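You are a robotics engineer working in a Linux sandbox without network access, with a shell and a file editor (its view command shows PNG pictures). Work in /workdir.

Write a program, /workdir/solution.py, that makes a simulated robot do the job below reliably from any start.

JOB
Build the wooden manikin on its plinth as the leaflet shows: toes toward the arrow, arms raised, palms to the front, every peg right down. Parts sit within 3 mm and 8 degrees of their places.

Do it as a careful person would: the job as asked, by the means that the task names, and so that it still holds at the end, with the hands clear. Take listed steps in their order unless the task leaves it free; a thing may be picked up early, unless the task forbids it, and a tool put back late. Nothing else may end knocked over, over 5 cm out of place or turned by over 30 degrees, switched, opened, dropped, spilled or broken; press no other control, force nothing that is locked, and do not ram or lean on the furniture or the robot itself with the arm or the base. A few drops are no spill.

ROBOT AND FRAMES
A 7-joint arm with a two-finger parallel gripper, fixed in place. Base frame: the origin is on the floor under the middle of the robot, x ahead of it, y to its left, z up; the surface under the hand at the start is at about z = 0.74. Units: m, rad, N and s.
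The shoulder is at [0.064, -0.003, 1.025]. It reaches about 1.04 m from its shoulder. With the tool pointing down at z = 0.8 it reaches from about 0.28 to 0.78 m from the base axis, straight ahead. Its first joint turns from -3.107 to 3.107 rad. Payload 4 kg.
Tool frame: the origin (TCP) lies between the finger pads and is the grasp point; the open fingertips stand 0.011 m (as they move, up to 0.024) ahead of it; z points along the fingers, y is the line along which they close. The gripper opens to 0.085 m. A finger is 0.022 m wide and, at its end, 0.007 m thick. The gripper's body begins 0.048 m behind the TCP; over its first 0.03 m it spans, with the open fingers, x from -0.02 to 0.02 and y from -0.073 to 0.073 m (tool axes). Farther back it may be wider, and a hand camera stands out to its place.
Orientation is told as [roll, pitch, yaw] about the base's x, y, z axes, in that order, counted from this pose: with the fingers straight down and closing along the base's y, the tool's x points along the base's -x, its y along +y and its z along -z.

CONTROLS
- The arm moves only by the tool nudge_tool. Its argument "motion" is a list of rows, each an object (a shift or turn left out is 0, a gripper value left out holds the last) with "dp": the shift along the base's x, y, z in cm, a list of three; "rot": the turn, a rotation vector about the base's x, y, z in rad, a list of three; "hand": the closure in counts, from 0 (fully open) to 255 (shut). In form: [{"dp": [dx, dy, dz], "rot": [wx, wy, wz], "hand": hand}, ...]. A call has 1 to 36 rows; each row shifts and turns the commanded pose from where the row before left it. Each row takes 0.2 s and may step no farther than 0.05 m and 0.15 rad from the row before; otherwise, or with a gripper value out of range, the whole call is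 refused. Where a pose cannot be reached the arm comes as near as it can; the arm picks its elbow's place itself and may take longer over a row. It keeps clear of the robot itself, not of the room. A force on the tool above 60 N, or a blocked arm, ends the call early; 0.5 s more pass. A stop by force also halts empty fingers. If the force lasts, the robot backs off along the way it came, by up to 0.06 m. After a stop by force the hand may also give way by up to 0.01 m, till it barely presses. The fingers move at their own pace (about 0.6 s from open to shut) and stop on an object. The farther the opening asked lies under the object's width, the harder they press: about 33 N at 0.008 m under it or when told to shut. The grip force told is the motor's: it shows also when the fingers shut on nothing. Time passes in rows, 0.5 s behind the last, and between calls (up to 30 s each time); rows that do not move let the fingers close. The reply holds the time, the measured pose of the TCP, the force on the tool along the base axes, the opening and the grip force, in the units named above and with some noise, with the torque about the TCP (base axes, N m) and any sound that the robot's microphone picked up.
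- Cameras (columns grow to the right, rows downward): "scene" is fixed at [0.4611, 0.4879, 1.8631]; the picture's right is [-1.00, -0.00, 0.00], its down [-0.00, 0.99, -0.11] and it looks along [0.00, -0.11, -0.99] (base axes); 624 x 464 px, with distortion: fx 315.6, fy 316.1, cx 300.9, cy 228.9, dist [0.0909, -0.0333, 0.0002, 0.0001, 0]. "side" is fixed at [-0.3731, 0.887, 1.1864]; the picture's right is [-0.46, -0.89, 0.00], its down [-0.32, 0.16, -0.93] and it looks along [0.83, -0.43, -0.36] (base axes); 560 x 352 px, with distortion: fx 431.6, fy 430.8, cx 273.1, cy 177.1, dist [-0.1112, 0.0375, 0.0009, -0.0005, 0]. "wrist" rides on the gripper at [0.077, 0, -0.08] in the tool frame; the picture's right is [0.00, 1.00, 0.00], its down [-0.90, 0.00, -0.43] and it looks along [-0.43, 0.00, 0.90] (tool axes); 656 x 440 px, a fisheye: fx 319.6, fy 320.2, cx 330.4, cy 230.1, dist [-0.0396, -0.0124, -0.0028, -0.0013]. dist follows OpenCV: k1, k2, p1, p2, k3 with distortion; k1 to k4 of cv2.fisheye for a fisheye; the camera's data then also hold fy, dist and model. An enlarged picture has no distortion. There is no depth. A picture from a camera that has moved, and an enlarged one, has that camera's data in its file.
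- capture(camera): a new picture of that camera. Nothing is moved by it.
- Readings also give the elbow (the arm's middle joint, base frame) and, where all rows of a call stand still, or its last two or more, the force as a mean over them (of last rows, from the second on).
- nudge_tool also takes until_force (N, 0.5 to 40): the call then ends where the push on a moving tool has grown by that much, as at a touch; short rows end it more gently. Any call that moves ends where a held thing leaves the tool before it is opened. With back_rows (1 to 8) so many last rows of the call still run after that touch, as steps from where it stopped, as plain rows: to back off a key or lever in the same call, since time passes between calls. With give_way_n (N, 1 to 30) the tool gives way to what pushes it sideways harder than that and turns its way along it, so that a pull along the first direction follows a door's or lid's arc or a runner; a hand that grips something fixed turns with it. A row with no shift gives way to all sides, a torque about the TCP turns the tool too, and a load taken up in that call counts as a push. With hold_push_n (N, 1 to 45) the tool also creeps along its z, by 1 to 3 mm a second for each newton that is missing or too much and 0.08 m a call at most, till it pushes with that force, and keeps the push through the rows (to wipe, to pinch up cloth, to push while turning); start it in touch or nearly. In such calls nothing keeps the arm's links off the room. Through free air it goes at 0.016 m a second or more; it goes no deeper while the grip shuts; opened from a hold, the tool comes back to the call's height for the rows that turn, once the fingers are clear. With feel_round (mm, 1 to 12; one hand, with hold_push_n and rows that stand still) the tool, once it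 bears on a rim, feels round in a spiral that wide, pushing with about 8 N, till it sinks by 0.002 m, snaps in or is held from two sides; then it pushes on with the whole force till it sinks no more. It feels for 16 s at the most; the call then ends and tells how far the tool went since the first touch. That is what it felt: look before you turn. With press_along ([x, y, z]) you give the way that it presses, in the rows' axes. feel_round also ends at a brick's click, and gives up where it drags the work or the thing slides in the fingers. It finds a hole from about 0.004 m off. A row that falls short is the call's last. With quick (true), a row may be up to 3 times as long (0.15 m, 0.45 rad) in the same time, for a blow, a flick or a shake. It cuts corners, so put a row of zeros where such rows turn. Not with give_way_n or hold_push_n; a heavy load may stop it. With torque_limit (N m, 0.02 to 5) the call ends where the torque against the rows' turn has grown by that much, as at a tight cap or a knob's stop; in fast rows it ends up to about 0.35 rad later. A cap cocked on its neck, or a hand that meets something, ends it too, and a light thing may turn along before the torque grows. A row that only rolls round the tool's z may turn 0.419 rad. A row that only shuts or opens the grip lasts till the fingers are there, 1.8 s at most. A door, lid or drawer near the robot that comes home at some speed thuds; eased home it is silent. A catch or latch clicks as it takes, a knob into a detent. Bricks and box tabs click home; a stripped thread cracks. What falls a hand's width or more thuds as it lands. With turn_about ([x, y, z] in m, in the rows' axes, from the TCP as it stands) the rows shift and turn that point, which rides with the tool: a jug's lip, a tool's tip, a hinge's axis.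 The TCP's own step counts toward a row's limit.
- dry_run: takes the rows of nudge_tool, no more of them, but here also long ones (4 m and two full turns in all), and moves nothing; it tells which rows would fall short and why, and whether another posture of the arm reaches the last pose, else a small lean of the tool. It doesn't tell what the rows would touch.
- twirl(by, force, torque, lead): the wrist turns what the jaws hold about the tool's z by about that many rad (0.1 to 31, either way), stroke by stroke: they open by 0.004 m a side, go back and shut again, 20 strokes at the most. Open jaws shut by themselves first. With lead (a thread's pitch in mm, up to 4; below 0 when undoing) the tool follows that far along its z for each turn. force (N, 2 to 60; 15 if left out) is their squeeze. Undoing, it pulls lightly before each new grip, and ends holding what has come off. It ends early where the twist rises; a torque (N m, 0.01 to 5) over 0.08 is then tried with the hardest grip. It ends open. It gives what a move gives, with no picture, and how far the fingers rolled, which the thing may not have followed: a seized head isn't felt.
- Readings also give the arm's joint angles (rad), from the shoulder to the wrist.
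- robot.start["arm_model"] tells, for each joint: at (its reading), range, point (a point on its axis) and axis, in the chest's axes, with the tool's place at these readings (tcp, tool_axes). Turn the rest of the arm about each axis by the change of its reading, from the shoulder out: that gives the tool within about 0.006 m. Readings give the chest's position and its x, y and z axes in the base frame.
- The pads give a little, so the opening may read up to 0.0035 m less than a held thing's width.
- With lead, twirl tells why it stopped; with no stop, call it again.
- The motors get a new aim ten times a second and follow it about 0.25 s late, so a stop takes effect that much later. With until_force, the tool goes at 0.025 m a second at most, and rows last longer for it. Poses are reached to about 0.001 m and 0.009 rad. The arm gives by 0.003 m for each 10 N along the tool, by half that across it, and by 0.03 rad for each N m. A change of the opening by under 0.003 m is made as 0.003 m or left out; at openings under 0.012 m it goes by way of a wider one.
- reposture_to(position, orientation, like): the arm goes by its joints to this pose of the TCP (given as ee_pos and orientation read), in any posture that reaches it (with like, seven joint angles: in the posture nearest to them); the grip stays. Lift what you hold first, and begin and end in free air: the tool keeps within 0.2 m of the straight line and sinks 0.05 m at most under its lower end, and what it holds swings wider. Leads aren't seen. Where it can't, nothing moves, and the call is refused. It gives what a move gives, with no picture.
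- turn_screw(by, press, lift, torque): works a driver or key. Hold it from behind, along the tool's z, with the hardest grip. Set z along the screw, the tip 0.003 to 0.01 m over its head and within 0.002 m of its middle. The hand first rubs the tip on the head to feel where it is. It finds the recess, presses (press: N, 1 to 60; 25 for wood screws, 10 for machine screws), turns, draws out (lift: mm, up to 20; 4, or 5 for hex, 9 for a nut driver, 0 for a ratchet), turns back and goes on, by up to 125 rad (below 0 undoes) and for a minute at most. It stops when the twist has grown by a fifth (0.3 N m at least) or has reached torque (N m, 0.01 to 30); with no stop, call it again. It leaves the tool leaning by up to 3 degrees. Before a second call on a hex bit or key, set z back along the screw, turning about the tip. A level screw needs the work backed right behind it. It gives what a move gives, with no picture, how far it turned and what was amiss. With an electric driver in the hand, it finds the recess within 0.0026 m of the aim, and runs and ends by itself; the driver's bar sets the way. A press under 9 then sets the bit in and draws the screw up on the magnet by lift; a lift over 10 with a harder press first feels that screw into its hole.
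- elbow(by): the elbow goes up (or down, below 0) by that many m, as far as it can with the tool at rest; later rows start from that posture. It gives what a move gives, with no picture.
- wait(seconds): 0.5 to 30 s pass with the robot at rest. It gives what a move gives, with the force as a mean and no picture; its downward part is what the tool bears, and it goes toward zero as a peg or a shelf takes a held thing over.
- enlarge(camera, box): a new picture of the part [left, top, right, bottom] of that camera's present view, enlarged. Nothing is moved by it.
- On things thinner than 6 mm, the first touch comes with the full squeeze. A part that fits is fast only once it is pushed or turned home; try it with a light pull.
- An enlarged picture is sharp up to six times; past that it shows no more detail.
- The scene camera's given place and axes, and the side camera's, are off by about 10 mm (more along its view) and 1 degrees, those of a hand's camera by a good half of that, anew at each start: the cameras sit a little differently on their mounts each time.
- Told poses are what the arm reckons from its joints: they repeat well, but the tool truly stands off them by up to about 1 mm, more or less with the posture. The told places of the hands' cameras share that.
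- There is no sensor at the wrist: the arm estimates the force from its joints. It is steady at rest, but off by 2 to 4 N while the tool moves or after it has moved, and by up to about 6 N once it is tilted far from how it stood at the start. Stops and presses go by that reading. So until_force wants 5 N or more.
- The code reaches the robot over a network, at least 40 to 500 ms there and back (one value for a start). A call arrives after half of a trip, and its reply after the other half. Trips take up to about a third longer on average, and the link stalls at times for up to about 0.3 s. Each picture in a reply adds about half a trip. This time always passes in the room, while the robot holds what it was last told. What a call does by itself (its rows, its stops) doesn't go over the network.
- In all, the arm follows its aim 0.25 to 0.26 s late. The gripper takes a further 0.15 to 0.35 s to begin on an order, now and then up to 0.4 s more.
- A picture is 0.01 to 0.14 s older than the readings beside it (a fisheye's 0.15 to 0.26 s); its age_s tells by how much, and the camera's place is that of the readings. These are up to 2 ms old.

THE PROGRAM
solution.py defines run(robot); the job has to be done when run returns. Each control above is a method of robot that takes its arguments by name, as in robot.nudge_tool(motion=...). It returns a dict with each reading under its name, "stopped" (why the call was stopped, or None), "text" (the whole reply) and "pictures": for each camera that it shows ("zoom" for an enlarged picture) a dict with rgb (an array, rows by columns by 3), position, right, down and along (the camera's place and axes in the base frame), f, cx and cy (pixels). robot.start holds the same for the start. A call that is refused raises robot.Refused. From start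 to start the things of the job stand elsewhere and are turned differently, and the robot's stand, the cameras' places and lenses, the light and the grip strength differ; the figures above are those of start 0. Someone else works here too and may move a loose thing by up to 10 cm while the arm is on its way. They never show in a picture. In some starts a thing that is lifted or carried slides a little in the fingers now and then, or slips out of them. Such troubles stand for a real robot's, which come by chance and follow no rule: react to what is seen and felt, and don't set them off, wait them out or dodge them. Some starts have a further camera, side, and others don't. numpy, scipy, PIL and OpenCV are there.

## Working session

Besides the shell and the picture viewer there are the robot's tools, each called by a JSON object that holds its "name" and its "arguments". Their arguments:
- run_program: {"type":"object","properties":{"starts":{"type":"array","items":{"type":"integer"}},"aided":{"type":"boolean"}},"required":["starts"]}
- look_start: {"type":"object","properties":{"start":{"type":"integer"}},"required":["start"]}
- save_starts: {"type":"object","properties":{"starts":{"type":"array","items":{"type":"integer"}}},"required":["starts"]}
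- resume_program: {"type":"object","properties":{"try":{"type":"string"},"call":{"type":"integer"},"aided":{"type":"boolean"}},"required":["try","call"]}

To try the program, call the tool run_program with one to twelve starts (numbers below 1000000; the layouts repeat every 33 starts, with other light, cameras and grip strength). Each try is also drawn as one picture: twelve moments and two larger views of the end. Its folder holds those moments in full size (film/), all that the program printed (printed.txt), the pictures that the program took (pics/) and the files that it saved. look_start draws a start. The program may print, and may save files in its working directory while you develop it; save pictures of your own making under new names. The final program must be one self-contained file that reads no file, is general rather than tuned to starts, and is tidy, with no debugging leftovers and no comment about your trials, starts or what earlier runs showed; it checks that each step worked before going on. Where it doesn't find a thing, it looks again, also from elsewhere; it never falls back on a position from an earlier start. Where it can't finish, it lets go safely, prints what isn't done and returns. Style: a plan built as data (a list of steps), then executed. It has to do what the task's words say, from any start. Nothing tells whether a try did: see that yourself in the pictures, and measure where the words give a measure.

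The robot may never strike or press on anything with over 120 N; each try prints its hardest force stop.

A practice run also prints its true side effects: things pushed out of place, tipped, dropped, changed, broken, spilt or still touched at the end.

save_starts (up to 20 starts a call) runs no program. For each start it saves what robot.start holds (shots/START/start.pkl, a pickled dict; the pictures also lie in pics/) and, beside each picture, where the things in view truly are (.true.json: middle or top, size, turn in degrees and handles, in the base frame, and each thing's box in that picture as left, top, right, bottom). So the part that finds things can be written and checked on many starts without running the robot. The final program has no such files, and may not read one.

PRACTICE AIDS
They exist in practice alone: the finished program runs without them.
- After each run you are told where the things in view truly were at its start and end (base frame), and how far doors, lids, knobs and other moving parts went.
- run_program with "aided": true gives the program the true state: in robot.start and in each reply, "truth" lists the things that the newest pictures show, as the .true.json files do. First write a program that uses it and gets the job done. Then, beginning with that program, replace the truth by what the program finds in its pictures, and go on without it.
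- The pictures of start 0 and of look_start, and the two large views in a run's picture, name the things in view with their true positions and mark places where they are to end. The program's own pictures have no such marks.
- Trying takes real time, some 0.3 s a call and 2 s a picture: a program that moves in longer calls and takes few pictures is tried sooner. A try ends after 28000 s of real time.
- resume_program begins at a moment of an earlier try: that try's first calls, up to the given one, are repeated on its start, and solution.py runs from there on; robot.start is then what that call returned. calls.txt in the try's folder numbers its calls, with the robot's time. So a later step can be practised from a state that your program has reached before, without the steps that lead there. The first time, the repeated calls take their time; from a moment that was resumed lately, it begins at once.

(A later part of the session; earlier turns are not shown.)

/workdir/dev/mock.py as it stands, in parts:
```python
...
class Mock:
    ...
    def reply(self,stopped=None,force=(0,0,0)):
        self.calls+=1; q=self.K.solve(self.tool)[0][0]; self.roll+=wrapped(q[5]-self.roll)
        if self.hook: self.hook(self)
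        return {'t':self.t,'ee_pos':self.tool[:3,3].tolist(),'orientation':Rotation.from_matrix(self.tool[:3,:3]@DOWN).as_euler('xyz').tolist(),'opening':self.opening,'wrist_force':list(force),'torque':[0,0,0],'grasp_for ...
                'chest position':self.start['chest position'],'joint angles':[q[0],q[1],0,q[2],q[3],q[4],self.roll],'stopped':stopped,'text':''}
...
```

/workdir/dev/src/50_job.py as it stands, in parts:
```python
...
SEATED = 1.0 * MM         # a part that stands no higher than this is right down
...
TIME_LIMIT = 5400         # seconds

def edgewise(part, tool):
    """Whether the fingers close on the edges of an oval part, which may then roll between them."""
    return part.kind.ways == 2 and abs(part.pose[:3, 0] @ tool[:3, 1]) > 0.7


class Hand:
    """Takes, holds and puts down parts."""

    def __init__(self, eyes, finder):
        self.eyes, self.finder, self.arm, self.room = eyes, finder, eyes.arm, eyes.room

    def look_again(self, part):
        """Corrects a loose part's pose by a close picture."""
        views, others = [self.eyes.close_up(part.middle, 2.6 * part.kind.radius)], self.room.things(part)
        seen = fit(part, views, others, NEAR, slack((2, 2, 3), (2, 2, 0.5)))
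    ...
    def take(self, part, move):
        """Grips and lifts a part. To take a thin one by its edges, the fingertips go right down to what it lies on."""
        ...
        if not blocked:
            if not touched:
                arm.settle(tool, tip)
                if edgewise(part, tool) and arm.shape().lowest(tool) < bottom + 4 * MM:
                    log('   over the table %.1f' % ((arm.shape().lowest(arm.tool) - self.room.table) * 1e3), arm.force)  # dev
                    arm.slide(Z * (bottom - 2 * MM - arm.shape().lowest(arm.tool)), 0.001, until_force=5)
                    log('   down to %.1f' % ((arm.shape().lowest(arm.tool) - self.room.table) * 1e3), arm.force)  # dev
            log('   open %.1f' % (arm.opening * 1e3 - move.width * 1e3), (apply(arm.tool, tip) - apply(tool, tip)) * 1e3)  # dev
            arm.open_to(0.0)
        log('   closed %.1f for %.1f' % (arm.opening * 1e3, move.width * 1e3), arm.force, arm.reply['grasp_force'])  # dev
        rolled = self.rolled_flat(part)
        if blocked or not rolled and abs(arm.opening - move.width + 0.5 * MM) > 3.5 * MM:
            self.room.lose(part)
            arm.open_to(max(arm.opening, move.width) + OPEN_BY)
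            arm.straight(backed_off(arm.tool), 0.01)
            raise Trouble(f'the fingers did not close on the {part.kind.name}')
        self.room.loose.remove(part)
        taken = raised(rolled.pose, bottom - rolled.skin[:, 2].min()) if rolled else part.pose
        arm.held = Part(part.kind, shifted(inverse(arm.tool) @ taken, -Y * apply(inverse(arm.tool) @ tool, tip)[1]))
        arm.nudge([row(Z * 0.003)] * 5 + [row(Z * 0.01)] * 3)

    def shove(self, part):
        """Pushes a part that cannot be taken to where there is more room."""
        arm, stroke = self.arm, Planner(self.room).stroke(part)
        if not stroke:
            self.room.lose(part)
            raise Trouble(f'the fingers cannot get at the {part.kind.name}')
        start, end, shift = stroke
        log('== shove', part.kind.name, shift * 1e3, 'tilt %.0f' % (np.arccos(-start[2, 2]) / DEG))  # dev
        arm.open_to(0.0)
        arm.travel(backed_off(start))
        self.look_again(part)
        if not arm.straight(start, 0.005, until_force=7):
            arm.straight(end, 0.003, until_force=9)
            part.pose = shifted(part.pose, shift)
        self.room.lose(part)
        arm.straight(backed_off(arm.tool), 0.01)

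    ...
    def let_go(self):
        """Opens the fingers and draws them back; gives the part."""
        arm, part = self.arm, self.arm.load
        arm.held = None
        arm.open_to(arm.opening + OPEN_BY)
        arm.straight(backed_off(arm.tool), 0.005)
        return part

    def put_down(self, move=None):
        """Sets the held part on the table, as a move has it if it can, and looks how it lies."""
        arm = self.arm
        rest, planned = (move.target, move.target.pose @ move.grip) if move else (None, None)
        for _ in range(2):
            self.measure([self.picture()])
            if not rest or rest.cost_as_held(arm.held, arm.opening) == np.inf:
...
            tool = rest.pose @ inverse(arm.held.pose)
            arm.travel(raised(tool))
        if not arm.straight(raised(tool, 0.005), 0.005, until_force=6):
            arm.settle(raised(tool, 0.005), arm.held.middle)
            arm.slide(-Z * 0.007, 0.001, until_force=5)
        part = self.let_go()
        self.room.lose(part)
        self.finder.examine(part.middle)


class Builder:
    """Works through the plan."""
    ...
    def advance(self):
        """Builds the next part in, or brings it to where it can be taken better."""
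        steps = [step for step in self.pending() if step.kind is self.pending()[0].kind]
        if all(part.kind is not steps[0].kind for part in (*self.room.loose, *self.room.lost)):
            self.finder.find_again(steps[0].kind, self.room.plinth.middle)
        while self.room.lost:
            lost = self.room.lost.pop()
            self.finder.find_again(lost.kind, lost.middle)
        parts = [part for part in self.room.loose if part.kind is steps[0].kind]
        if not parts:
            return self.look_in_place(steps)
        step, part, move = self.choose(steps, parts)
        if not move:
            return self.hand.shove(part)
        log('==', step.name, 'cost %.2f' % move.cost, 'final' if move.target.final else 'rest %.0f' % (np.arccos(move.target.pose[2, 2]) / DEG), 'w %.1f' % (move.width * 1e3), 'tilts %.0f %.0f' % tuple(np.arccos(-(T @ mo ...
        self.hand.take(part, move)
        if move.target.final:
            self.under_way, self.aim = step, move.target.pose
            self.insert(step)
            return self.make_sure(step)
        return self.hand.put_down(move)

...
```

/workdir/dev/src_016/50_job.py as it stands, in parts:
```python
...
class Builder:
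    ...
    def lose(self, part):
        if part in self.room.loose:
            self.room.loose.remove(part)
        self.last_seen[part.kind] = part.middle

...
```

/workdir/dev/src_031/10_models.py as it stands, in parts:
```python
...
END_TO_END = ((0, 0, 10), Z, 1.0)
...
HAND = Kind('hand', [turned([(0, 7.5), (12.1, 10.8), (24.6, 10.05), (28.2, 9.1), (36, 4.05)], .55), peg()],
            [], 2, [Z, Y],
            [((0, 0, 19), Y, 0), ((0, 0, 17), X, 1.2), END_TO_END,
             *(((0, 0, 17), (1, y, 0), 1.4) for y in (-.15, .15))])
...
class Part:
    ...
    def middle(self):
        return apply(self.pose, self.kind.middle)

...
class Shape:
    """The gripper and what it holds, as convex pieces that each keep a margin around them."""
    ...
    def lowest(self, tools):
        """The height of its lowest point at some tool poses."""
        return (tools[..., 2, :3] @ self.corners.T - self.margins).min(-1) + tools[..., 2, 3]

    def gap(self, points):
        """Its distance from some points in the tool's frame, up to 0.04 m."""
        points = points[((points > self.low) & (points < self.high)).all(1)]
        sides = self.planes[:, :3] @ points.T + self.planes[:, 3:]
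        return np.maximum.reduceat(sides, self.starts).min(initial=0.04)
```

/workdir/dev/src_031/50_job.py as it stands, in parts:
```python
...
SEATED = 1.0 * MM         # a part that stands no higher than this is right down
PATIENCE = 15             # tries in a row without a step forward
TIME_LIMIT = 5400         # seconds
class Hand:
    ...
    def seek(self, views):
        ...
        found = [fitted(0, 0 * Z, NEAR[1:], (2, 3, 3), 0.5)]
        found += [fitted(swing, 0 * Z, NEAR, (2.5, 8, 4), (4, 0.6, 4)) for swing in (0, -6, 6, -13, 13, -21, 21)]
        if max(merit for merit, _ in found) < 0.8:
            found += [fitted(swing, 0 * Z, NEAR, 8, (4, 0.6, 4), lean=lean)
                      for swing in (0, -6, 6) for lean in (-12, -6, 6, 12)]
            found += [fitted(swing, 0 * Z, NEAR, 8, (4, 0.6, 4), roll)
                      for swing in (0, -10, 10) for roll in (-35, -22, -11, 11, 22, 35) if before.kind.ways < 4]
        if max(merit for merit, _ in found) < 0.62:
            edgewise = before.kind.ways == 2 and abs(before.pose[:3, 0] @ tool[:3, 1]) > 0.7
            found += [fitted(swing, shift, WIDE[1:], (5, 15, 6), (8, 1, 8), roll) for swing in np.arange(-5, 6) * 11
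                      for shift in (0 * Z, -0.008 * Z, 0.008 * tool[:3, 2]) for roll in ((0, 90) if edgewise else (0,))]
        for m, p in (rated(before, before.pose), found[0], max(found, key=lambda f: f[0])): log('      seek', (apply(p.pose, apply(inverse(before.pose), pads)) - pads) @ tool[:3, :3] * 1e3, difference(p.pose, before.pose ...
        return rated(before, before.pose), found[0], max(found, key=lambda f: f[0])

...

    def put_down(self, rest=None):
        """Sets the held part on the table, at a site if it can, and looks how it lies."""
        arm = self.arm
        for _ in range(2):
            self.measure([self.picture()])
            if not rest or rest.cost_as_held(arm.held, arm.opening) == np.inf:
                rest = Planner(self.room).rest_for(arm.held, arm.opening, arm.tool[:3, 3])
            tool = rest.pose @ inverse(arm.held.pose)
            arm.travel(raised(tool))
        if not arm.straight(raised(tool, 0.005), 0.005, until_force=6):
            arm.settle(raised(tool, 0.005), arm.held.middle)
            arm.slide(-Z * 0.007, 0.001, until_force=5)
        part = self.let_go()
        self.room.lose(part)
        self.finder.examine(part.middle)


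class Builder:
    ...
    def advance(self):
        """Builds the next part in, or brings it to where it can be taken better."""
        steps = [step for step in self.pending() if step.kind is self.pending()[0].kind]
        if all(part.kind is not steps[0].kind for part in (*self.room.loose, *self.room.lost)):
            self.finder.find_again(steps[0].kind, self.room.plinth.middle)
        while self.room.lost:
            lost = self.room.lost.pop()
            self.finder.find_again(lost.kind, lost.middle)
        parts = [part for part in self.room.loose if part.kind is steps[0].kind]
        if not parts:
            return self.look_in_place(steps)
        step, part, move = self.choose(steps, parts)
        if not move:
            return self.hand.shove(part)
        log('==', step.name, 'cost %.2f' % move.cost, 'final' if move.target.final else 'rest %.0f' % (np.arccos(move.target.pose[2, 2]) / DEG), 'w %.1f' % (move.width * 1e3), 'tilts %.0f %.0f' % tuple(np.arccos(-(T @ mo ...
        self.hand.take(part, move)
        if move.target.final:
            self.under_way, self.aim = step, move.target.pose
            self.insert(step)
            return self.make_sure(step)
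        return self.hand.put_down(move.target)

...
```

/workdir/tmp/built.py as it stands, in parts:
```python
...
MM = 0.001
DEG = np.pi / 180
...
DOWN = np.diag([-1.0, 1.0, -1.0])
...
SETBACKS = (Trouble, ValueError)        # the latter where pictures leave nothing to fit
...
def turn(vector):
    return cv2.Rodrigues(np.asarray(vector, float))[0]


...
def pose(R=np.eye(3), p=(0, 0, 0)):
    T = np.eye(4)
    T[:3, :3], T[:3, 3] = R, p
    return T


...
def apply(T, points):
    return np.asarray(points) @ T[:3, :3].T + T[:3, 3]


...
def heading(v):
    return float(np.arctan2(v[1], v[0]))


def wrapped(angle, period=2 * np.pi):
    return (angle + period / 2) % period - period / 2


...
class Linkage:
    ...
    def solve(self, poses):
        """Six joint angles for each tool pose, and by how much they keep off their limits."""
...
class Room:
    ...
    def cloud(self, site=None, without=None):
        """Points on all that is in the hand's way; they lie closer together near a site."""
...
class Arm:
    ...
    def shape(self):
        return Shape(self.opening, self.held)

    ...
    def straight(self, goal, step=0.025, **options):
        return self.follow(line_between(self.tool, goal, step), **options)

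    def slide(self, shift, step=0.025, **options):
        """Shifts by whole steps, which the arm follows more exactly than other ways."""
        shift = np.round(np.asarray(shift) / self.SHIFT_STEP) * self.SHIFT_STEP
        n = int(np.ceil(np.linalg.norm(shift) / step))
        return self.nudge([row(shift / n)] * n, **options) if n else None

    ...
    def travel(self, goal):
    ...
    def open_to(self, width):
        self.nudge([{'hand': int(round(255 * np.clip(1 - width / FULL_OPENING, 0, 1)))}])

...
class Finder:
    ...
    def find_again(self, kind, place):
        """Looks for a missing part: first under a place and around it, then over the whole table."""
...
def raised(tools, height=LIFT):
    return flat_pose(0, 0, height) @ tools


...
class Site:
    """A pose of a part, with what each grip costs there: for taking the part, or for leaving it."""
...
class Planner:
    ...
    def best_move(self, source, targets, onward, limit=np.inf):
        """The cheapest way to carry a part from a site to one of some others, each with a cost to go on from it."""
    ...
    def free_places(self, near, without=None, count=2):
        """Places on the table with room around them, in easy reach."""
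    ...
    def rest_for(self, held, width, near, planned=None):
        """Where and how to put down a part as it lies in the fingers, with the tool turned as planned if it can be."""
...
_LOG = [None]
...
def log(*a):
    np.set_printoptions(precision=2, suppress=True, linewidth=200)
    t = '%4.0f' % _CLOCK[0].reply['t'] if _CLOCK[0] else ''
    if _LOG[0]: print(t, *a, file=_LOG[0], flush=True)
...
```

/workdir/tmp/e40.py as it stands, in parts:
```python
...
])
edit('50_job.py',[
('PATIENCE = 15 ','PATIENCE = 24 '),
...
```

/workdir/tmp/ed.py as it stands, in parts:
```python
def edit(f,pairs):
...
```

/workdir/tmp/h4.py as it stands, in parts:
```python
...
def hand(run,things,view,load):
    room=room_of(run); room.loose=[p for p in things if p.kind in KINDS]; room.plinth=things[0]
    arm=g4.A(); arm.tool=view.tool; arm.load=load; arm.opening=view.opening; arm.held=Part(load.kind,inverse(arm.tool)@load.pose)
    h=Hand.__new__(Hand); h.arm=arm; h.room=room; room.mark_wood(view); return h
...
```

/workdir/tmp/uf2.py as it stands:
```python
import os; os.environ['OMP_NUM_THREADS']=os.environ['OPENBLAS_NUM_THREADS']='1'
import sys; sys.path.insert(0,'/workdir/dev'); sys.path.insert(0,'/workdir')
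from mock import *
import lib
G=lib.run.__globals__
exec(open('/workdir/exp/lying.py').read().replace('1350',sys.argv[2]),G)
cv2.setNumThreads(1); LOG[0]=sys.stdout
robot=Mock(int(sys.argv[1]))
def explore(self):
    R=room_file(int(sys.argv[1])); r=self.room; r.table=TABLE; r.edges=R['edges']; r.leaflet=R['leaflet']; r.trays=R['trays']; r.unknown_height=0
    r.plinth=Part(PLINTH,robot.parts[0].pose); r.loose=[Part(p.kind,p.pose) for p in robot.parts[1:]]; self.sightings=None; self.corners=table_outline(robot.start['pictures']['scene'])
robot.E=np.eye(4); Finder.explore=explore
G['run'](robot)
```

```bash
cd /workdir; cp solution.py dev/exp_032.py; cp dev/final_031.py solution.py; for s in 306 180 171 195; do echo "#### $s"; awk '/explored/{on=1} on' runs/032_start$s/log.txt | grep -E "==|closed|ROLLED|TROUBLE|trouble|over the|down to .*\]|CYCLE|DONE|other rest|SITS|spot" | grep -v "down to -\?0\.[0-9] \[.*zzz" | cut -c1-130 | head -75; done
```

```text
#### 306
 422    closed 11.6 for 11.4 [-0.1 -0.6 -0.3] 30.6
 440 CYCLE
 455    spot [558.    31.72] hand [539.58  37.53 745.75] 0.79
 455 == test hand cost 6.56 rest 0 w 20.4 tilts 47 45 tcp [-3.07 20.49 26.41]
 466    over the table 0.3 [-2.2 -0.5  1.7]
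 467    down to -0.7 [-3.5 -0.6  6.3]
 468    closed 11.6 for 20.4 [-1.8 -0.5  7.2] 30.9
 468    ROLLED FLAT
 472    other rest 0
 512    spot [555.24  44.81]
 527    spot [555.24  44.81]
 567    spot [431.03 338.98]
 581    spot [380.07 413.66]
 598    spot [404.05 371.35]
 616    spot [399.31 455.13]
 682    spot [418.84 348.53]
 707    spot [115.88 688.99]
 722    spot [394.06 373.16]
 745    spot [-29.09 675.43]
 764    spot [439.94 327.1 ]
 781    spot [369.89 413.82]
 854    spot [430.01 341.13]
 930    spot [424.34 343.37]
 945    spot [398.45 369.4 ]
 970    spot [115.71 689.22]
 985    spot [-29.71 675.44]
1004    spot [374.24 416.69]
1019    spot [426.44 466.2 ]
#### 180
 534    closed 11.5 for 11.4 [-0.7 -0.9 -1. ] 24.5
 560 CYCLE
 578    spot [152.06 457.44] hand [145.44 454.28 746.09] 0.89
 578 == test hand cost 6.55 rest 0 w 20.4 tilts 47 45 tcp [ 3.07 20.49 26.41]
 598    over the table 1.0 [ 1.1 -0.8 -1. ]
 600    down to -1.0 [ 1.1 -2.   1.5]
 602    closed 19.1 for 20.4 [ 1.1 -1.   3.2] 24.4
 654    spot [165.26 450.09] hand [164.69 448.58 764.45] 0.92
 654 == test hand cost 0.03 final w 11.4 tilts 0 0 tcp [ 0.   0.  31.5]
 677    closed 11.5 for 11.4 [-1.5 -1.9  0.5] 24.2
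 718    down to 0.1 [-2.4 -0.9  4.5]
 744    SITS test hand [-0.13  0.13  0.22] [-0.21 -0.3  -0.62] 0.84
 744 DONE
 762    closed 11.5 for 11.4 [-0.7 -0.9 -0.8] 24.4
 788 CYCLE
 806    spot [150.29 447.47] hand [161.41 463.9  746.58] 0.90
 806 == test hand cost 6.60 rest 0 w 20.4 tilts 47 45 tcp [ 3.07 20.49 26.41]
 823    over the table 2.0 [ 0.6 -1.1  0. ]
 825    down to -0.2 [-0.1 -2.2  3.7]
 827    closed 18.7 for 20.4 [-0.4  0.   3.3] 24.6
 831    ROLLED FLAT
 831    other rest 0
 882    spot [165.05 450.17]
 901    spot [165.05 450.17]
 962    spot [184.29 373.14] hand [184.15 371.12 746.33] 0.90
 962 == test hand cost 7.07 rest 0 w 20.4 tilts 32 60 tcp [ 3.33 22.2  20.73]
 986    over the table 3.0 [-2.7 -1.1  0.2]
 988    down to -0.2 [-2.1 -1.8  4.2]
 989    closed 11.5 for 20.4 [-2.  -0.7  4.7] 25.1
 989    ROLLED FLAT
 994    other rest 0
1040    spot [165.47 449.37]
1061    spot [165.47 449.37]
1185    spot [151.52 654.66]
1206    spot [419.29 346.44]
1234    spot [ 13.82 639.06] hand [  3.6  644.63 744.99] 0.11
1255    spot [387.6  366.99]
1278    spot [ 47.25 629.84] hand [  4.4  644.25 744.52] 0.13
1355    spot [150.45 652.35]
#### 171
 463    closed 11.6 for 11.4 [ 0.8 -0.4  0.8] 38.7
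 466 laying trouble a pose is out of reach
 466 CYCLE
#### 195
 480    closed 11.5 for 11.4 [ 1.3 -1.9  0.8] 20.1
 498 CYCLE
 515    spot [514.7   30.42] hand [529.15  28.8  745.88] 0.91
 515 == test hand cost 5.56 final w 20.4 tilts 47 45 tcp [ 2.81 18.75 26.76]
 535    over the table 0.5 [ 0.  -0.2  2.4]
 536    down to 0.2 [-0.3  0.   3. ]
 538    closed 20.8 for 20.4 [-0.9 -0.2  3.4] 20.3
 582    down to 9.6 [-0.2 -1.1  3.2]
 591    down to 9.5 [-0.3 -1.1 -1.3]
 599    down to 5.5 [-1.2  0.6 11.4]
 610 TROUBLE the test hand cannot be set in with this grip
 613    other rest 0
 654    spot [509.63  44.78] hand [510.77  44.35 763.28] 0.82
 654 == test hand cost 0.00 final w 11.4 tilts 0 0 tcp [ 0.   0.  31.5]
 674    closed 11.5 for 11.4 [ 1.6 -1.8  0.6] 20.4
 685 TROUBLE the place of the test hand is not seen where it was
 696    other rest 0
 740    spot [510.75  45.04] hand [510.47  45.04 763.57] 0.84
 740 == test hand cost 0.00 final w 11.4 tilts 0 0 tcp [ 0.   0.  31.5]
 757    closed 11.5 for 11.4 [ 0.6 -0.6  2. ] 19.7
 775 TROUBLE the place of the test hand is not seen where it was
 785    other rest 0
 822    spot [510.12  44.89] hand [510.94  44.83 763.69] 0.90
 822 == test hand cost 0.00 final w 11.4 tilts 0 0 tcp [ 0.   0.  31.5]
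 837    closed 11.5 for 11.4 [-0.4  0.7  2.7] 19.7
 854 TROUBLE the place of the test hand is not seen where it was
 864    other rest 0
 898    spot [509.69  44.35] hand [510.69  44.68 763.22] 0.86
 898 == test hand cost 0.00 final w 11.4 tilts 0 0 tcp [ 0.   0.  31.5]
 913    closed 11.5 for 11.4 [ 1.6 -0.9  0.8] 20.5
 925 TROUBLE the place of the test hand is not seen where it was
 934    other rest 0
 973    spot [510.51  44.79] hand [511.38  45.26 763.61] 0.81
 973 == test hand cost 0.00 final w 11.4 tilts 0 0 tcp [ 0.   0.  31.5]
 992    closed 11.5 for 11.4 [0.3 0.5 0.2] 20.0
1004 TROUBLE the place of the test hand is not seen where it was
1014    other rest 0
1047    spot [510.15  45.25] hand [511.31  45.4  763.39] 0.78
1047 == test hand cost 0.00 final w 11.4 tilts 0 0 tcp [ 0.   0.  31.5]
1063    closed 11.5 for 11.4 [1.1 0.2 1.5] 19.7
1075 TROUBLE the place of the test hand is not seen where it was
1085    other rest 0
1122    spot [510.62  45.42] hand [511.14  44.83 763.73] 0.86
1122 == test hand cost 0.00 final w 11.4 tilts 0 0 tcp [ 0.   0.  31.5]
1142    closed 11.5 for 11.4 [-1.1 -0.3  1.4] 19.7
1157 TROUBLE the place of the test hand is not seen where it was
1168    other rest 0
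1202    spot [510.25  44.86] hand [510.93  45.15 763.42] 0.86
1202 == test hand cost 0.00 final w 11.4 tilts 0 0 tcp [ 0.   0.  31.5]
1218    closed 11.5 for 11.4 [-0.8 -0.4 -0.2] 19.5
1230 TROUBLE the place of the test hand is not seen where it was
1240    other rest 0
1275    spot [510.53  45.11] hand [511.76  45.15 763.7 ] 0.87
1275 == test hand cost 0.00 final w 11.4 tilts 0 0 tcp [ 0.   0.  31.5]
1296    closed 11.5 for 11.4 [-0.2 -1.5  1.7] 19.8
1308 TROUBLE the place of the test hand is not seen where it was
1321    other rest 0
```

```bash
cd /workdir; awk '$1>=455 && $1<=515' runs/032_start306/log.txt | cut -c1-150; echo; awk '$1>=823 && $1<=885' runs/032_start180/log.txt | cut -c1-150;  echo; awk '$1>=986 && $1<=1045' runs/032_start180/log.txt | cut -c1-150; for s in 228 241 255 189; do echo "#### $s"; awk '/explored/{on=1} on' runs/032_start$s/log.txt | grep -E "==|closed.*for (2|4)|ROLLED|TROUBLE|trouble|CYCLE|DONE|other rest|spot" | cut -c1-100 | head -60; done
```

```text
 455    spot [558.    31.72] hand [539.58  37.53 745.75] 0.79
 455         lead inf tilt 92
 455 == test hand cost 6.56 rest 0 w 20.4 tilts 47 45 tcp [-3.07 20.49 26.41]
 462    at pick [0.29 0.38 0.5 ] [-1.3  -0.79  0.04] 0.85
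 466    over the table 0.3 [-2.2 -0.5  1.7]
 467    down to -0.7 [-3.5 -0.6  6.3]
 467    open 6.8 [-0.14 -0.06 -2.13]
 468    closed 11.6 for 20.4 [-1.8 -0.5  7.2] 30.9
 468    ROLLED FLAT
 472       seek [ 0. -0.  0.] [0. 0. 0.] 0.34
 472       seek [ 0.54 -0.31  0.58] [0.3  3.55 0.37] 0.49
 472       seek [ 2.82 -0.17 -0.16] [3.23 4.37 2.47] 0.83
 472    other rest 0
 481       seek [-0.  0.  0.] [0. 0. 0.] 0.72
 481       seek [ 0.12  0.04 -0.12] [ 1.29 -0.46  1.  ] 0.74
 481       seek [ 0.12  0.04 -0.12] [ 1.29 -0.46  1.  ] 0.74
 490       stopped: touch [ 0.1 -1.   1.7]
 512    spot [555.24  44.81]

 823    over the table 2.0 [ 0.6 -1.1  0. ]
 825    down to -0.2 [-0.1 -2.2  3.7]
 825    open 7.0 [ 0.15  0.81 -2.47]
 827    closed 18.7 for 20.4 [-0.4  0.   3.3] 24.6
 831    ROLLED FLAT
 831       seek [0. 0. 0.] [0. 0. 0.] 0.33
 831       seek [0.08 0.23 0.08] [-0.35  0.57 -0.2 ] 0.44
 831       seek [2.9  0.19 1.22] [1.84 7.08 4.84] 0.67
 831    other rest 0
 847       seek [ 0. -0. -0.] [0. 0. 0.] 0.62
 847       seek [0.13 0.09 0.07] [ 0.23 -0.74 -0.34] 0.62
 847       seek [0.04 0.06 0.17] [ 0.17 -0.64 -0.34] 0.63
 857       stopped: touch [ 1.1 -2.  -0.4]
 882    spot [165.05 450.17]

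 986    over the table 3.0 [-2.7 -1.1  0.2]
 988    down to -0.2 [-2.1 -1.8  4.2]
 988    open 7.0 [-0.44  0.44 -2.64]
 989    closed 11.5 for 20.4 [-2.  -0.7  4.7] 25.1
 989    ROLLED FLAT
 994       seek [0. 0. 0.] [0. 0. 0.] 0.25
 994       seek [-0.02 -0.11 -0.02] [-0.23  0.57 -0.79] 0.26
 994       seek [-0.75  0.46 -0.47] [ 9.92  1.69 -9.12] 0.48
 994    other rest 0
1008       seek [-0.  0.  0.] [0. 0. 0.] 0.45
1008       seek [-0.04  0.19 -0.03] [ 0.08  1.72 -1.08] 0.53
1008       seek [-3.61 -0.3  -2.01] [ -0.71 -18.74   4.21] 0.54
1040    spot [165.47 449.37]
#### 228
 562 CYCLE
 578    spot [514.87  30.79] hand [507.51  28.46 746.96] 0.80
 578 == test hand cost 6.69 rest 0 w 20.4 tilts 47 45 tcp [-3.07 20.49 26.41]
 596    closed 21.2 for 20.4 [-2.   0.2  3.9] 28.7
 638    spot [509.98  45.03] hand [509.14  46.18 764.6 ] 0.90
 638 == test hand cost 0.00 final w 11.4 tilts 0 0 tcp [ 0.   0.  31.5]
 707 DONE
 743 CYCLE
 759    spot [512.78  60.07] hand [492.43  50.28 746.83] 0.90
 759 == test hand cost 5.74 final w 20.4 tilts 47 45 tcp [ 3.07 20.49 26.41]
 777    closed 20.7 for 20.4 [-0.3 -0.8  3.4] 28.7
 864 DONE
 901 CYCLE
 915    spot [503.52  58.59] hand [521.43  63.14 746.69] 0.76
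 915 == test hand cost 5.50 final w 20.4 tilts 47 45 tcp [ 3.07 20.49 26.41]
 933    closed 21.2 for 20.4 [ 0.1 -2.4  0.1] 28.6
1019 DONE
1053 CYCLE
1067    spot [505.48  58.74] hand [492.83  61.45 746.9 ] 0.91
1067 == test hand cost 6.69 rest 0 w 20.4 tilts 47 45 tcp [-3.07 20.49 26.41]
1086    closed 21.2 for 20.4 [ 1.3 -0.9  1.8] 28.8
1134    spot [510.18  44.87] hand [509.53  45.96 764.75] 0.89
1134 == test hand cost 0.00 final w 11.4 tilts 0 0 tcp [ 0.   0.  31.5]
1226 TROUBLE the test hand did not end up in place
1232 == test hand cost 0.81 final w 11.4 tilts 11 0 tcp [-6.5  0.  31.5]
1301 DONE
#### 241
 502 CYCLE
 517    spot [254.77 331.2 ] hand [259.91 312.42 746.05] 0.90
 517 == test hand cost 6.93 rest 0 w 20.4 tilts 47 45 tcp [ 3.07 20.49 26.41]
 537    closed 20.7 for 20.4 [-0.9 -2.1  1.6] 42.2
 579    spot [269.81 330.14] hand [263.69 328.92 746.28] 0.90
 579 == test hand cost 7.44 rest 0 w 20.4 tilts 32 60 tcp [-3.33 22.2  20.73]
 598    closed 19.2 for 20.4 [-0.2 -0.1  2.4] 41.7
 601    other rest 0
 638    spot [269.48 329.6 ] hand [269.21 329.34 764.26] 0.93
 638 == test hand cost 0.15 final w 11.4 tilts 0 0 tcp [ 0.   0.  31.5]
 720 DONE
 754 CYCLE
 773    spot [271.72 316.66] hand [256.2  319.62 745.96] 0.89
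 773 == test hand cost 7.00 rest 0 w 20.4 tilts 32 60 tcp [ 3.33 22.2  20.73]
 798    closed 11.1 for 20.4 [-1.1  1.2  4.4] 42.1
 798    ROLLED FLAT
 801    other rest 0
 840    spot [270.35 330.38] hand [256.71 351.84 746.15] 0.89
 840 == test hand cost 7.46 rest 0 w 20.4 tilts 32 60 tcp [-3.33 22.2  20.73]
 852    closed 11.5 for 20.4 [-0.7  0.9  0.8] 41.5
 852    ROLLED FLAT
 856    other rest 0
 864 TROUBLE the hand slipped out of the fingers
 882    spot [295.74 344.73]
 930    spot [216.62 343.1 ] hand [214.66 344.32 745.96] 0.88
 930 == test hand cost 6.92 rest 0 w 20.4 tilts 47 45 tcp [ 3.07 20.49 26.41]
 952    closed 20.7 for 20.4 [-0.4 -0.9 -0.5] 41.5
 995    spot [270.82 330.32] hand [270.54 330.06 764.32] 0.93
 995 == test hand cost 0.15 final w 11.4 tilts 0 0 tcp [ 0.   0.  31.5]
1091 DONE
1131 CYCLE
1144    spot [257.07 334.97] hand [264.57 315.97 746.26] 0.89
1144 == test hand cost 6.95 rest 0 w 20.4 tilts 47 45 tcp [-3.07 20.49 26.41]
1162    closed 20.7 for 20.4 [1.1 1.  3.6] 41.7
1209    spot [270.29 330.07] hand [269.18 330.56 764.26] 0.92
1209 == test hand cost 0.15 final w 11.4 tilts 0 0 tcp [ 0.   0.  31.5]
1303 DONE
#### 255
 770 CYCLE
 784    spot [545.54  28.78] hand [560.67  31.85 746.68] 0.85
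 784 == test hand cost 6.25 rest 0 w 20.4 tilts 47 45 tcp [ 2.81 18.75 26.76]
 804    closed 20.0 for 20.4 [0.7 1.1 3.3] 35.5
 849    spot [554.95  14.75] hand [554.87  14.33 764.03] 0.88
 849 == test hand cost 0.00 final w 11.4 tilts 0 0 tcp [ 0.   0.  31.5]
 933 DONE
 973 CYCLE
 990    spot [556.2   -0.56] hand [564.82   2.26 746.29] 0.91
 990 == test hand cost 6.52 rest 0 w 20.4 tilts 47 45 tcp [-3.07 20.49 26.41]
1010    closed 11.6 for 20.4 [0.  0.2 2.7] 35.9
1010    ROLLED FLAT
1013    other rest 0
1055    spot [555.06  14.6 ]
1069    spot [555.06  14.6 ]
1110    spot [574.09 -72.84] hand [573.37 -76.04 746.21] 0.88
1110 == test hand cost 6.51 rest 0 w 20.4 tilts 47 45 tcp [-3.07 20.49 26.41]
1125    closed 19.2 for 20.4 [-1.2  0.4  1.4] 36.1
1134 TROUBLE the hand slipped out of the fingers
1152    spot [644.96  -6.05]
1196    spot [711.57  43.68] hand [712.68  45.41 746.47] 0.92
1196 == test hand cost 6.45 rest 0 w 20.4 tilts 32 60 tcp [ 3.09 20.61 21.52]
1206 TROUBLE no hand at the place last seen
1223    spot [712.68  45.41]
1272    spot [775.66  66.84] hand [777.78  68.04 746.48] 0.94
1272 == test hand cost 6.31 rest 0 w 20.4 tilts 32 60 tcp [-3.09 20.61 21.52]
1288    closed 11.6 for 20.4 [0.7 0.3 3.7] 35.7
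1288    ROLLED FLAT
1292    other rest 0
1296 TROUBLE the hand slipped out of the fingers
1314    spot [732.34  55.51]
#### 189
 432 CYCLE
 446    spot [558.38  -0.72] hand [543.03   0.56 746.09] 0.88
 446 == test hand cost 6.54 rest 0 w 20.4 tilts 47 45 tcp [-3.07 20.49 26.41]
 462    closed 20.8 for 20.4 [5.2 0.3 3. ] 34.8
 505    spot [555.27  -0.21] hand [556.47   0.38 764.19] 0.81
 505 == test hand cost 0.00 final w 11.4 tilts 0 0 tcp [ 0.   0.  31.5]
 571 DONE
 602 CYCLE
 614    spot [550.42  29.44] hand [538.94  12.76 746.08] 0.89
 614 == test hand cost 6.30 rest 0 w 20.4 tilts 32 60 tcp [-3.09 20.61 21.52]
 633    closed 20.5 for 20.4 [-0.3 -1.9  4.2] 34.9
 677    spot [554.75  15.49] hand [554.05  15.52 764.09] 0.81
 677 == test hand cost 0.00 final w 11.4 tilts 0 0 tcp [ 0.   0.  31.5]
 759 DONE
 790 CYCLE
 803    spot [554.52  29.13] hand [536.22  17.54 745.92] 0.88
 803 == test hand cost 6.32 rest 0 w 20.4 tilts 32 60 tcp [-3.09 20.61 21.52]
 815 TROUBLE no hand at the place last seen
 837    spot [536.22  17.54]
 880    spot [541.85 -73.82] hand [542.06 -74.91 746.19] 0.92
 880 == test hand cost 6.40 rest 0 w 20.4 tilts 32 60 tcp [-3.09 20.61 21.52]
 892    closed 20.5 for 20.4 [0.6 1.  6.1] 33.3
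 936    spot [554.98 -29.76] hand [554.   -30.05 764.04] 0.86
 936 == test hand cost 0.00 final w 11.4 tilts 0 0 tcp [ 0.   0.  31.5]
1006 DONE
1035 CYCLE
1052    spot [545.01  26.53] hand [562.56  31.72 746.79] 0.74
1052 == test hand cost 6.38 rest 0 w 20.4 tilts 47 45 tcp [ 2.81 18.75 26.76]
1072    closed 21.3 for 20.4 [-1.5  0.4  5.1] 34.6
1115    spot [555.3   14.79] hand [555.43  15.44 764.32] 0.85
1115 == test hand cost 0.00 final w 11.4 tilts 0 0 tcp [ 0.   0.  31.5]
1174 DONE
1205 CYCLE
1218    spot [547.14  27.83] hand [536.68   5.06 746.33] 0.81
1218 == test hand cost 6.29 rest 0 w 20.4 tilts 32 60 tcp [-3.09 20.61 21.52]
1239    closed 20.0 for 20.4 [-1.8 -1.2  4.6] 35.5
1282    spot [554.91  -0.05] hand [554.22   0.17 764.14] 0.82
1282 == test hand cost 0.00 final w 11.4 tilts 0 0 tcp [ 0.   0.  31.5]
```

```bash
cd /workdir; cat > tmp/montt.py <<'E'
import cv2, numpy as np, glob, os, sys
ims=[]
for spec in sys.argv[1:]:
    d,t0,t1=spec.split(','); d='runs/'+d
    calls=[l.split() for l in open(d+'/calls.txt')]
    times=[float(c[1]) for c in calls if c[3] in('enlarge','capture')]
    fs=sorted((int(os.path.basename(f).split('_')[0]),f) for f in glob.glob(d+'/pics/*.png'))
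    fs=[f for f in fs if f[0]>0]
    for t,(n,f) in zip(times,fs):
        if float(t0)<=t<=float(t1):
            im=cv2.resize(cv2.imread(f),(260,260)); cv2.putText(im,'%s %.0f'%(d[-3:],t),(2,14),0,0.5,(0,0,255),1); ims.append(im)
    while len(ims)%6: ims.append(np.zeros((260,260,3),np.uint8))
cv2.imwrite('tmp/m.png',np.vstack([np.hstack(ims[i:i+6]) for i in range(0,len(ims),6)]))
E
python3 tmp/montt.py 032_start306,455,512 032_start180,815,882 032_start180,975,1040
```

```text
(no output)
```

View /workdir/tmp/m.png

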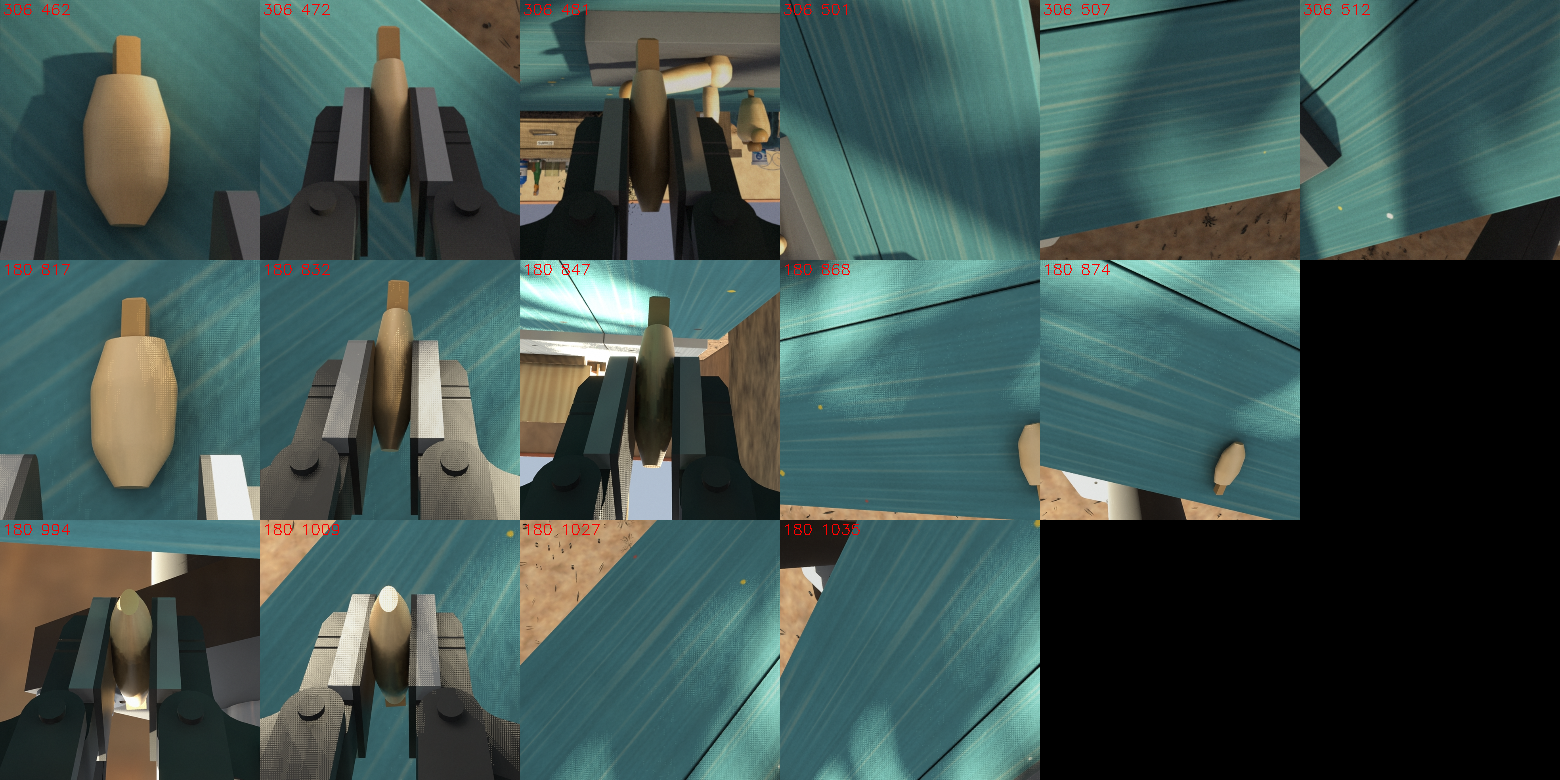

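```bash
cd /workdir; cp dev/src_031/50_job.py dev/src/50_job.py; cat > tmp/e41.py <<'E'
from ed import edit
edit('10_models.py',[
('[((0, 0, 19), Y, 0), ((0, 0, 17), X, 1.2), END_TO_END,','[((0, 0, 19), Y, 0), ((0, 0, 17), X, 1.2), ((0, 0, 10), Z, 0.2),'),
])
edit('50_job.py',[
('PATIENCE = 15 ','PATIENCE = 24 '),
('''class Hand:
    """Takes, holds''','''def edgewise(part, tool):
    """Whether the fingers close on the edges of an oval part, which may then roll between them."""
    return part.kind.ways == 2 and abs(part.pose[:3, 0] @ tool[:3, 1]) > 0.7


class Hand:
    """Takes, holds'''),
('''            arm.open_to(0.0)
        log('   closed''','''            arm.open_to(0.0)
            if edgewise(part, tool):
                log('   first %.1f' % (arm.opening * 1e3))  # dev
                arm.rest(2.0)   # if it rolls, it is to do so before it is lifted
        log('   closed'''),
('''            edgewise = before.kind.ways == 2 and abs(before.pose[:3, 0] @ tool[:3, 1]) > 0.7
''','''            rolls = (0, 90) if edgewise(before, tool) else (0,)
'''),
('for roll in ((0, 90) if edgewise else (0,))]','for roll in rolls]'),
('''    def put_down(self, rest=None):
        """Sets the held part on the table, at a site if it can, and looks how it lies."""
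        arm = self.arm
''','''    def put_down(self, move=None):
        """Sets the held part on the table, as a move has it if it can, and looks how it lies."""
        arm = self.arm
        rest, planned = (move.target, move.target.pose @ move.grip) if move else (None, None)
'''),
('rest_for(arm.held, arm.opening, arm.tool[:3, 3])','rest_for(arm.held, arm.opening, arm.tool[:3, 3], planned)\n                log(\'   other rest %.0f\' % (np.arccos(rest.pose[2, 2]) / DEG))  # dev'),
('return self.hand.put_down(move.target)','return self.hand.put_down(move)'),
])
E
cd tmp; python3 e41.py; cd ..; diff -r dev/src_031 dev/src; cat > exp/lying.py <<'E'


# ---------------------------------------------------------------- experiment: turn a lying hand, again and again
def run(robot):
    _LOG[0] = _LOG[0] or open('log.txt', 'w')
    b = Builder(robot); arm, room = b.arm, b.room
    arm.slide(Z * max(0.0, 1.07 - arm.tool[2, 3]))
    b.finder.explore(); log('explored')
    rng = np.random.default_rng(int(robot.start['ee_pos'][0] * 1e4))
    hands = sorted([p for p in room.loose if p.kind is HAND], key=lambda p: (p.pose[2, 2] > 0.7, abs(np.linalg.norm(p.middle[:2]) - 0.55)))
    other = hands[-1] if len(hands) > 1 else None
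    real = Site.cost_as_held; force = [False]
    Site.cost_as_held = lambda self, held, width: np.inf if force[0] else real(self, held, width)
    t0 = arm.reply['t']; arm.deadline = LIMIT = t0 + 520; n = 0
    try:
        while arm.reply['t'] < LIMIT - 40:
            try:
                while room.lost:
                    lost = room.lost.pop(); b.finder.find_again(lost.kind, lost.middle)
                part = next((p for p in room.loose if p.kind is HAND and p is not other), None)
                if not part: break
                P = Planner(room); src = Site(room, HAND, part.pose, room.cloud(part.middle, part), leeway=0.5 * MM)
                place = P.free_places(part.middle, part)[0]
                if part.pose[2, 2] > 0.7:
                    b.hand.take(part, P.best_move(src, [src], [0]))
                    for _ in range(200):
                        tool = pose(turn(Z * rng.uniform(0, 6.28)) @ turn(Y * 0.9) @ DOWN, place)
                        tool = raised(tool, room.table - Shape(0.03, arm.held).lowest(tool))
                        if min(room.linkage.solve(T)[1][0] for T in (tool, raised(tool))) > 0.1 and room.gap(raised(tool, .02), arm.shape(), room.cloud()) > 0.01: break
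                    arm.travel(raised(tool)); arm.straight(tool, 0.005, until_force=6)
                    room.lose(b.hand.let_go()); continue
                up = part.pose[2, :3]; steady = HAND.steady[np.argmax(HAND.steady @ up)]
                up = up if steady @ up > np.cos(8 * DEG) else steady
                ups = [up, *(r for r in HAND.rests if r @ up < np.cos(8 * DEG) and r[2] < 0.9)]
                sites = [s for s in P.sites(HAND, ups, place, part) if abs(wrapped(heading(s.pose[:3, 2]) - heading(part.pose[:3, 2]))) > 1.2]
                move = P.best_move(src, sites, rng.uniform(0, 0.3, len(sites)))
                if not move: log('no move'); room.lose(part); continue
                n += 1; force[0] = n % 2 == 0
                log('== turn', 'forced' if force[0] else 'plain', 'w %.1f' % (move.width * 1e3), 'tilt %.0f' % (np.arccos(-(part.pose @ move.grip)[2, 2]) / DEG), 'to %.0f' % (heading(move.target.pose[:3, 2]) / DEG), apply(move.target.pose, HAND.middle) * 1e3)
                b.hand.take(part, move); b.hand.put_down(move); force[0] = False
                part = next((p for p in room.loose if p.kind is HAND and p is not other), None)
                if part: log('RESULT heading %.0f' % (heading(part.pose[:3, 2]) / DEG), part.middle * 1e3)
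            except SETBACKS as trouble:
                log('TROUBLE', trouble); force[0] = False
                with suppress(*SETBACKS):
                    arm.slide(Z * 0.025, 0.005, until_force=8)
                    if arm.held: b.hand.put_down()
    except TimeUp:
        log('time up')
E
cd tmp; sed -i "s/.replace('1350',sys.argv\[2\])/.replace('520',sys.argv[2])/" uf2.py; timeout 200 python3 uf2.py 24 200 2>&1 | grep -v seek | cut -c1-160 | tail -40
```

```text
diff -r dev/src_031/10_models.py dev/src/10_models.py
133c133
<             [((0, 0, 19), Y, 0), ((0, 0, 17), X, 1.2), END_TO_END,
---
>             [((0, 0, 19), Y, 0), ((0, 0, 17), X, 1.2), ((0, 0, 10), Z, 0.2),
diff -r dev/src_031/40_plan.py dev/src/40_plan.py
209,210c209,210
<     def rest_for(self, held, width, near):
<         """Where and how to put down a part as it lies in the fingers."""
---
>     def rest_for(self, held, width, near, planned=None):
>         """Where and how to put down a part as it lies in the fingers, with the tool turned as planned if it can be."""
213,216c213,218
<         costs = [rest.cost_as_held(held, width) + rest.risk for rest in rests]
<         if min(costs) < np.inf:
<             return rests[np.argmin(costs)]
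<         tool = hanging(places[0])
---
>         costs = np.array([rest.cost_as_held(held, width) + rest.risk for rest in rests])
>         if planned is not None:
>             costs += [np.linalg.norm(difference(rest.pose, planned @ held.pose)[0]) for rest in rests]
>         if costs.min() < np.inf:
>             return rests[costs.argmin()]
>         tool = hanging(places[0]) if planned is None else planned
218c220
<         return Site(self.room, held.kind, tool @ held.pose, rests[0].cloud)
---
>         return Site(self.room, held.kind, tool @ held.pose, self.room.cloud(tool[:3, 3]))
diff -r dev/src_031/50_job.py dev/src/50_job.py
38c38
< PATIENCE = 15             # tries in a row without a step forward
---
> PATIENCE = 24             # tries in a row without a step forward
41a42,46
> def edgewise(part, tool):
>     """Whether the fingers close on the edges of an oval part, which may then roll between them."""
>     return part.kind.ways == 2 and abs(part.pose[:3, 0] @ tool[:3, 1]) > 0.7
> 
> 
73a79,81
>             if edgewise(part, tool):
>                 log('   first %.1f' % (arm.opening * 1e3))  # dev
>                 arm.rest(2.0)   # if it rolls, it is to do so before it is lifted
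133c141
<             edgewise = before.kind.ways == 2 and abs(before.pose[:3, 0] @ tool[:3, 1]) > 0.7
---
>             rolls = (0, 90) if edgewise(before, tool) else (0,)
135c143
<                       for shift in (0 * Z, -0.008 * Z, 0.008 * tool[:3, 2]) for roll in ((0, 90) if edgewise else (0,))]
---
>                       for shift in (0 * Z, -0.008 * Z, 0.008 * tool[:3, 2]) for roll in rolls]
174,175c182,183
<     def put_down(self, rest=None):
<         """Sets the held part on the table, at a site if it can, and looks how it lies."""
---
>     def put_down(self, move=None):
>         """Sets the held part on the table, as a move has it if it can, and looks how it lies."""
176a185
>         rest, planned = (move.target, move.target.pose @ move.grip) if move else (None, None)
180c189,190
<                 rest = Planner(self.room).rest_for(arm.held, arm.opening, arm.tool[:3, 3])
---
>                 rest = Planner(self.room).rest_for(arm.held, arm.opening, arm.tool[:3, 3], planned)
>                 log('   other rest %.0f' % (np.arccos(rest.pose[2, 2]) / DEG))  # dev
433c443
<         return self.hand.put_down(move.target)
---
>         return self.hand.put_down(move)
  10    open 6.6 [ 0.13 -0.26 -0.12]
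  10    MOCK gripped hand -0.1
  11    closed 46.1 for 46.4 [0 0 0] 33.0
  28       stopped: force [0 0 5]
  28    MOCK put hand -0.3 6
  42    spot [554.98  15.2 ] hand [555.03  15.14 746.12] 0.97
  42         lead inf tilt 92
  42 RESULT heading -144 [555.03  15.14 746.12]
  42 == turn forced w 46.4 tilt 6 to -9 [555.    15.   746.13]
  48    at pick [ 0.01 -0.03 -0.06] [ 0.34  0.27 -0.05] 0.98
  52    open 6.6 [-0.1   0.15 -0.44]
  52    MOCK gripped hand -0.0
  54    closed 46.1 for 46.4 [0 0 0] 33.0
  56    other rest 92
  66    other rest 92
  72    MOCK put hand 1.0 6
  86    spot [555.03  15.26] hand [555.02  15.14 746.16] 0.97
  86         lead inf tilt 92
  86 RESULT heading -9 [555.02  15.14 746.16]
  86 == turn plain w 46.4 tilt 10 to 80 [555.    15.   746.14]
  93    at pick [ 0.    0.08 -0.13] [-0.36 -0.03 -0.09] 0.98
  96    open 6.6 [ 0.29 -0.03  0.35]
  96    MOCK gripped hand 0.2
  98    closed 46.1 for 46.4 [0 0 0] 33.0
 111       stopped: force [0 0 5]
 111    MOCK put hand -0.0 7
 128    spot [555.22  15.27] hand [555.24  15.25 746.09] 0.98
 128         lead inf tilt 92
 128 RESULT heading 80 [555.24  15.25 746.09]
 128 == turn forced w 46.4 tilt 6 to 170 [555.    15.   746.08]
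 134    at pick [-0.02  0.03 -0.02] [-0.24 -0.68  0.04] 0.98
 137    open 6.6 [-0.08 -0.26  0.75]
 137    MOCK gripped hand -0.3
 139    closed 46.1 for 46.4 [0 0 0] 33.0
 142    other rest 92
 146    other rest 92
 152    MOCK put hand 1.1 7
 167    spot [555.44  14.95] hand [555.46  14.95 746.11] 0.98
 167         lead inf tilt 92
 167 RESULT heading 170 [555.46  14.95 746.11]
```

```bash
cd /workdir; cat dev/src/*.py dev/devhead.py exp/lying.py > solution.py; python3 -m py_compile solution.py && echo ok
```

```text
ok
```

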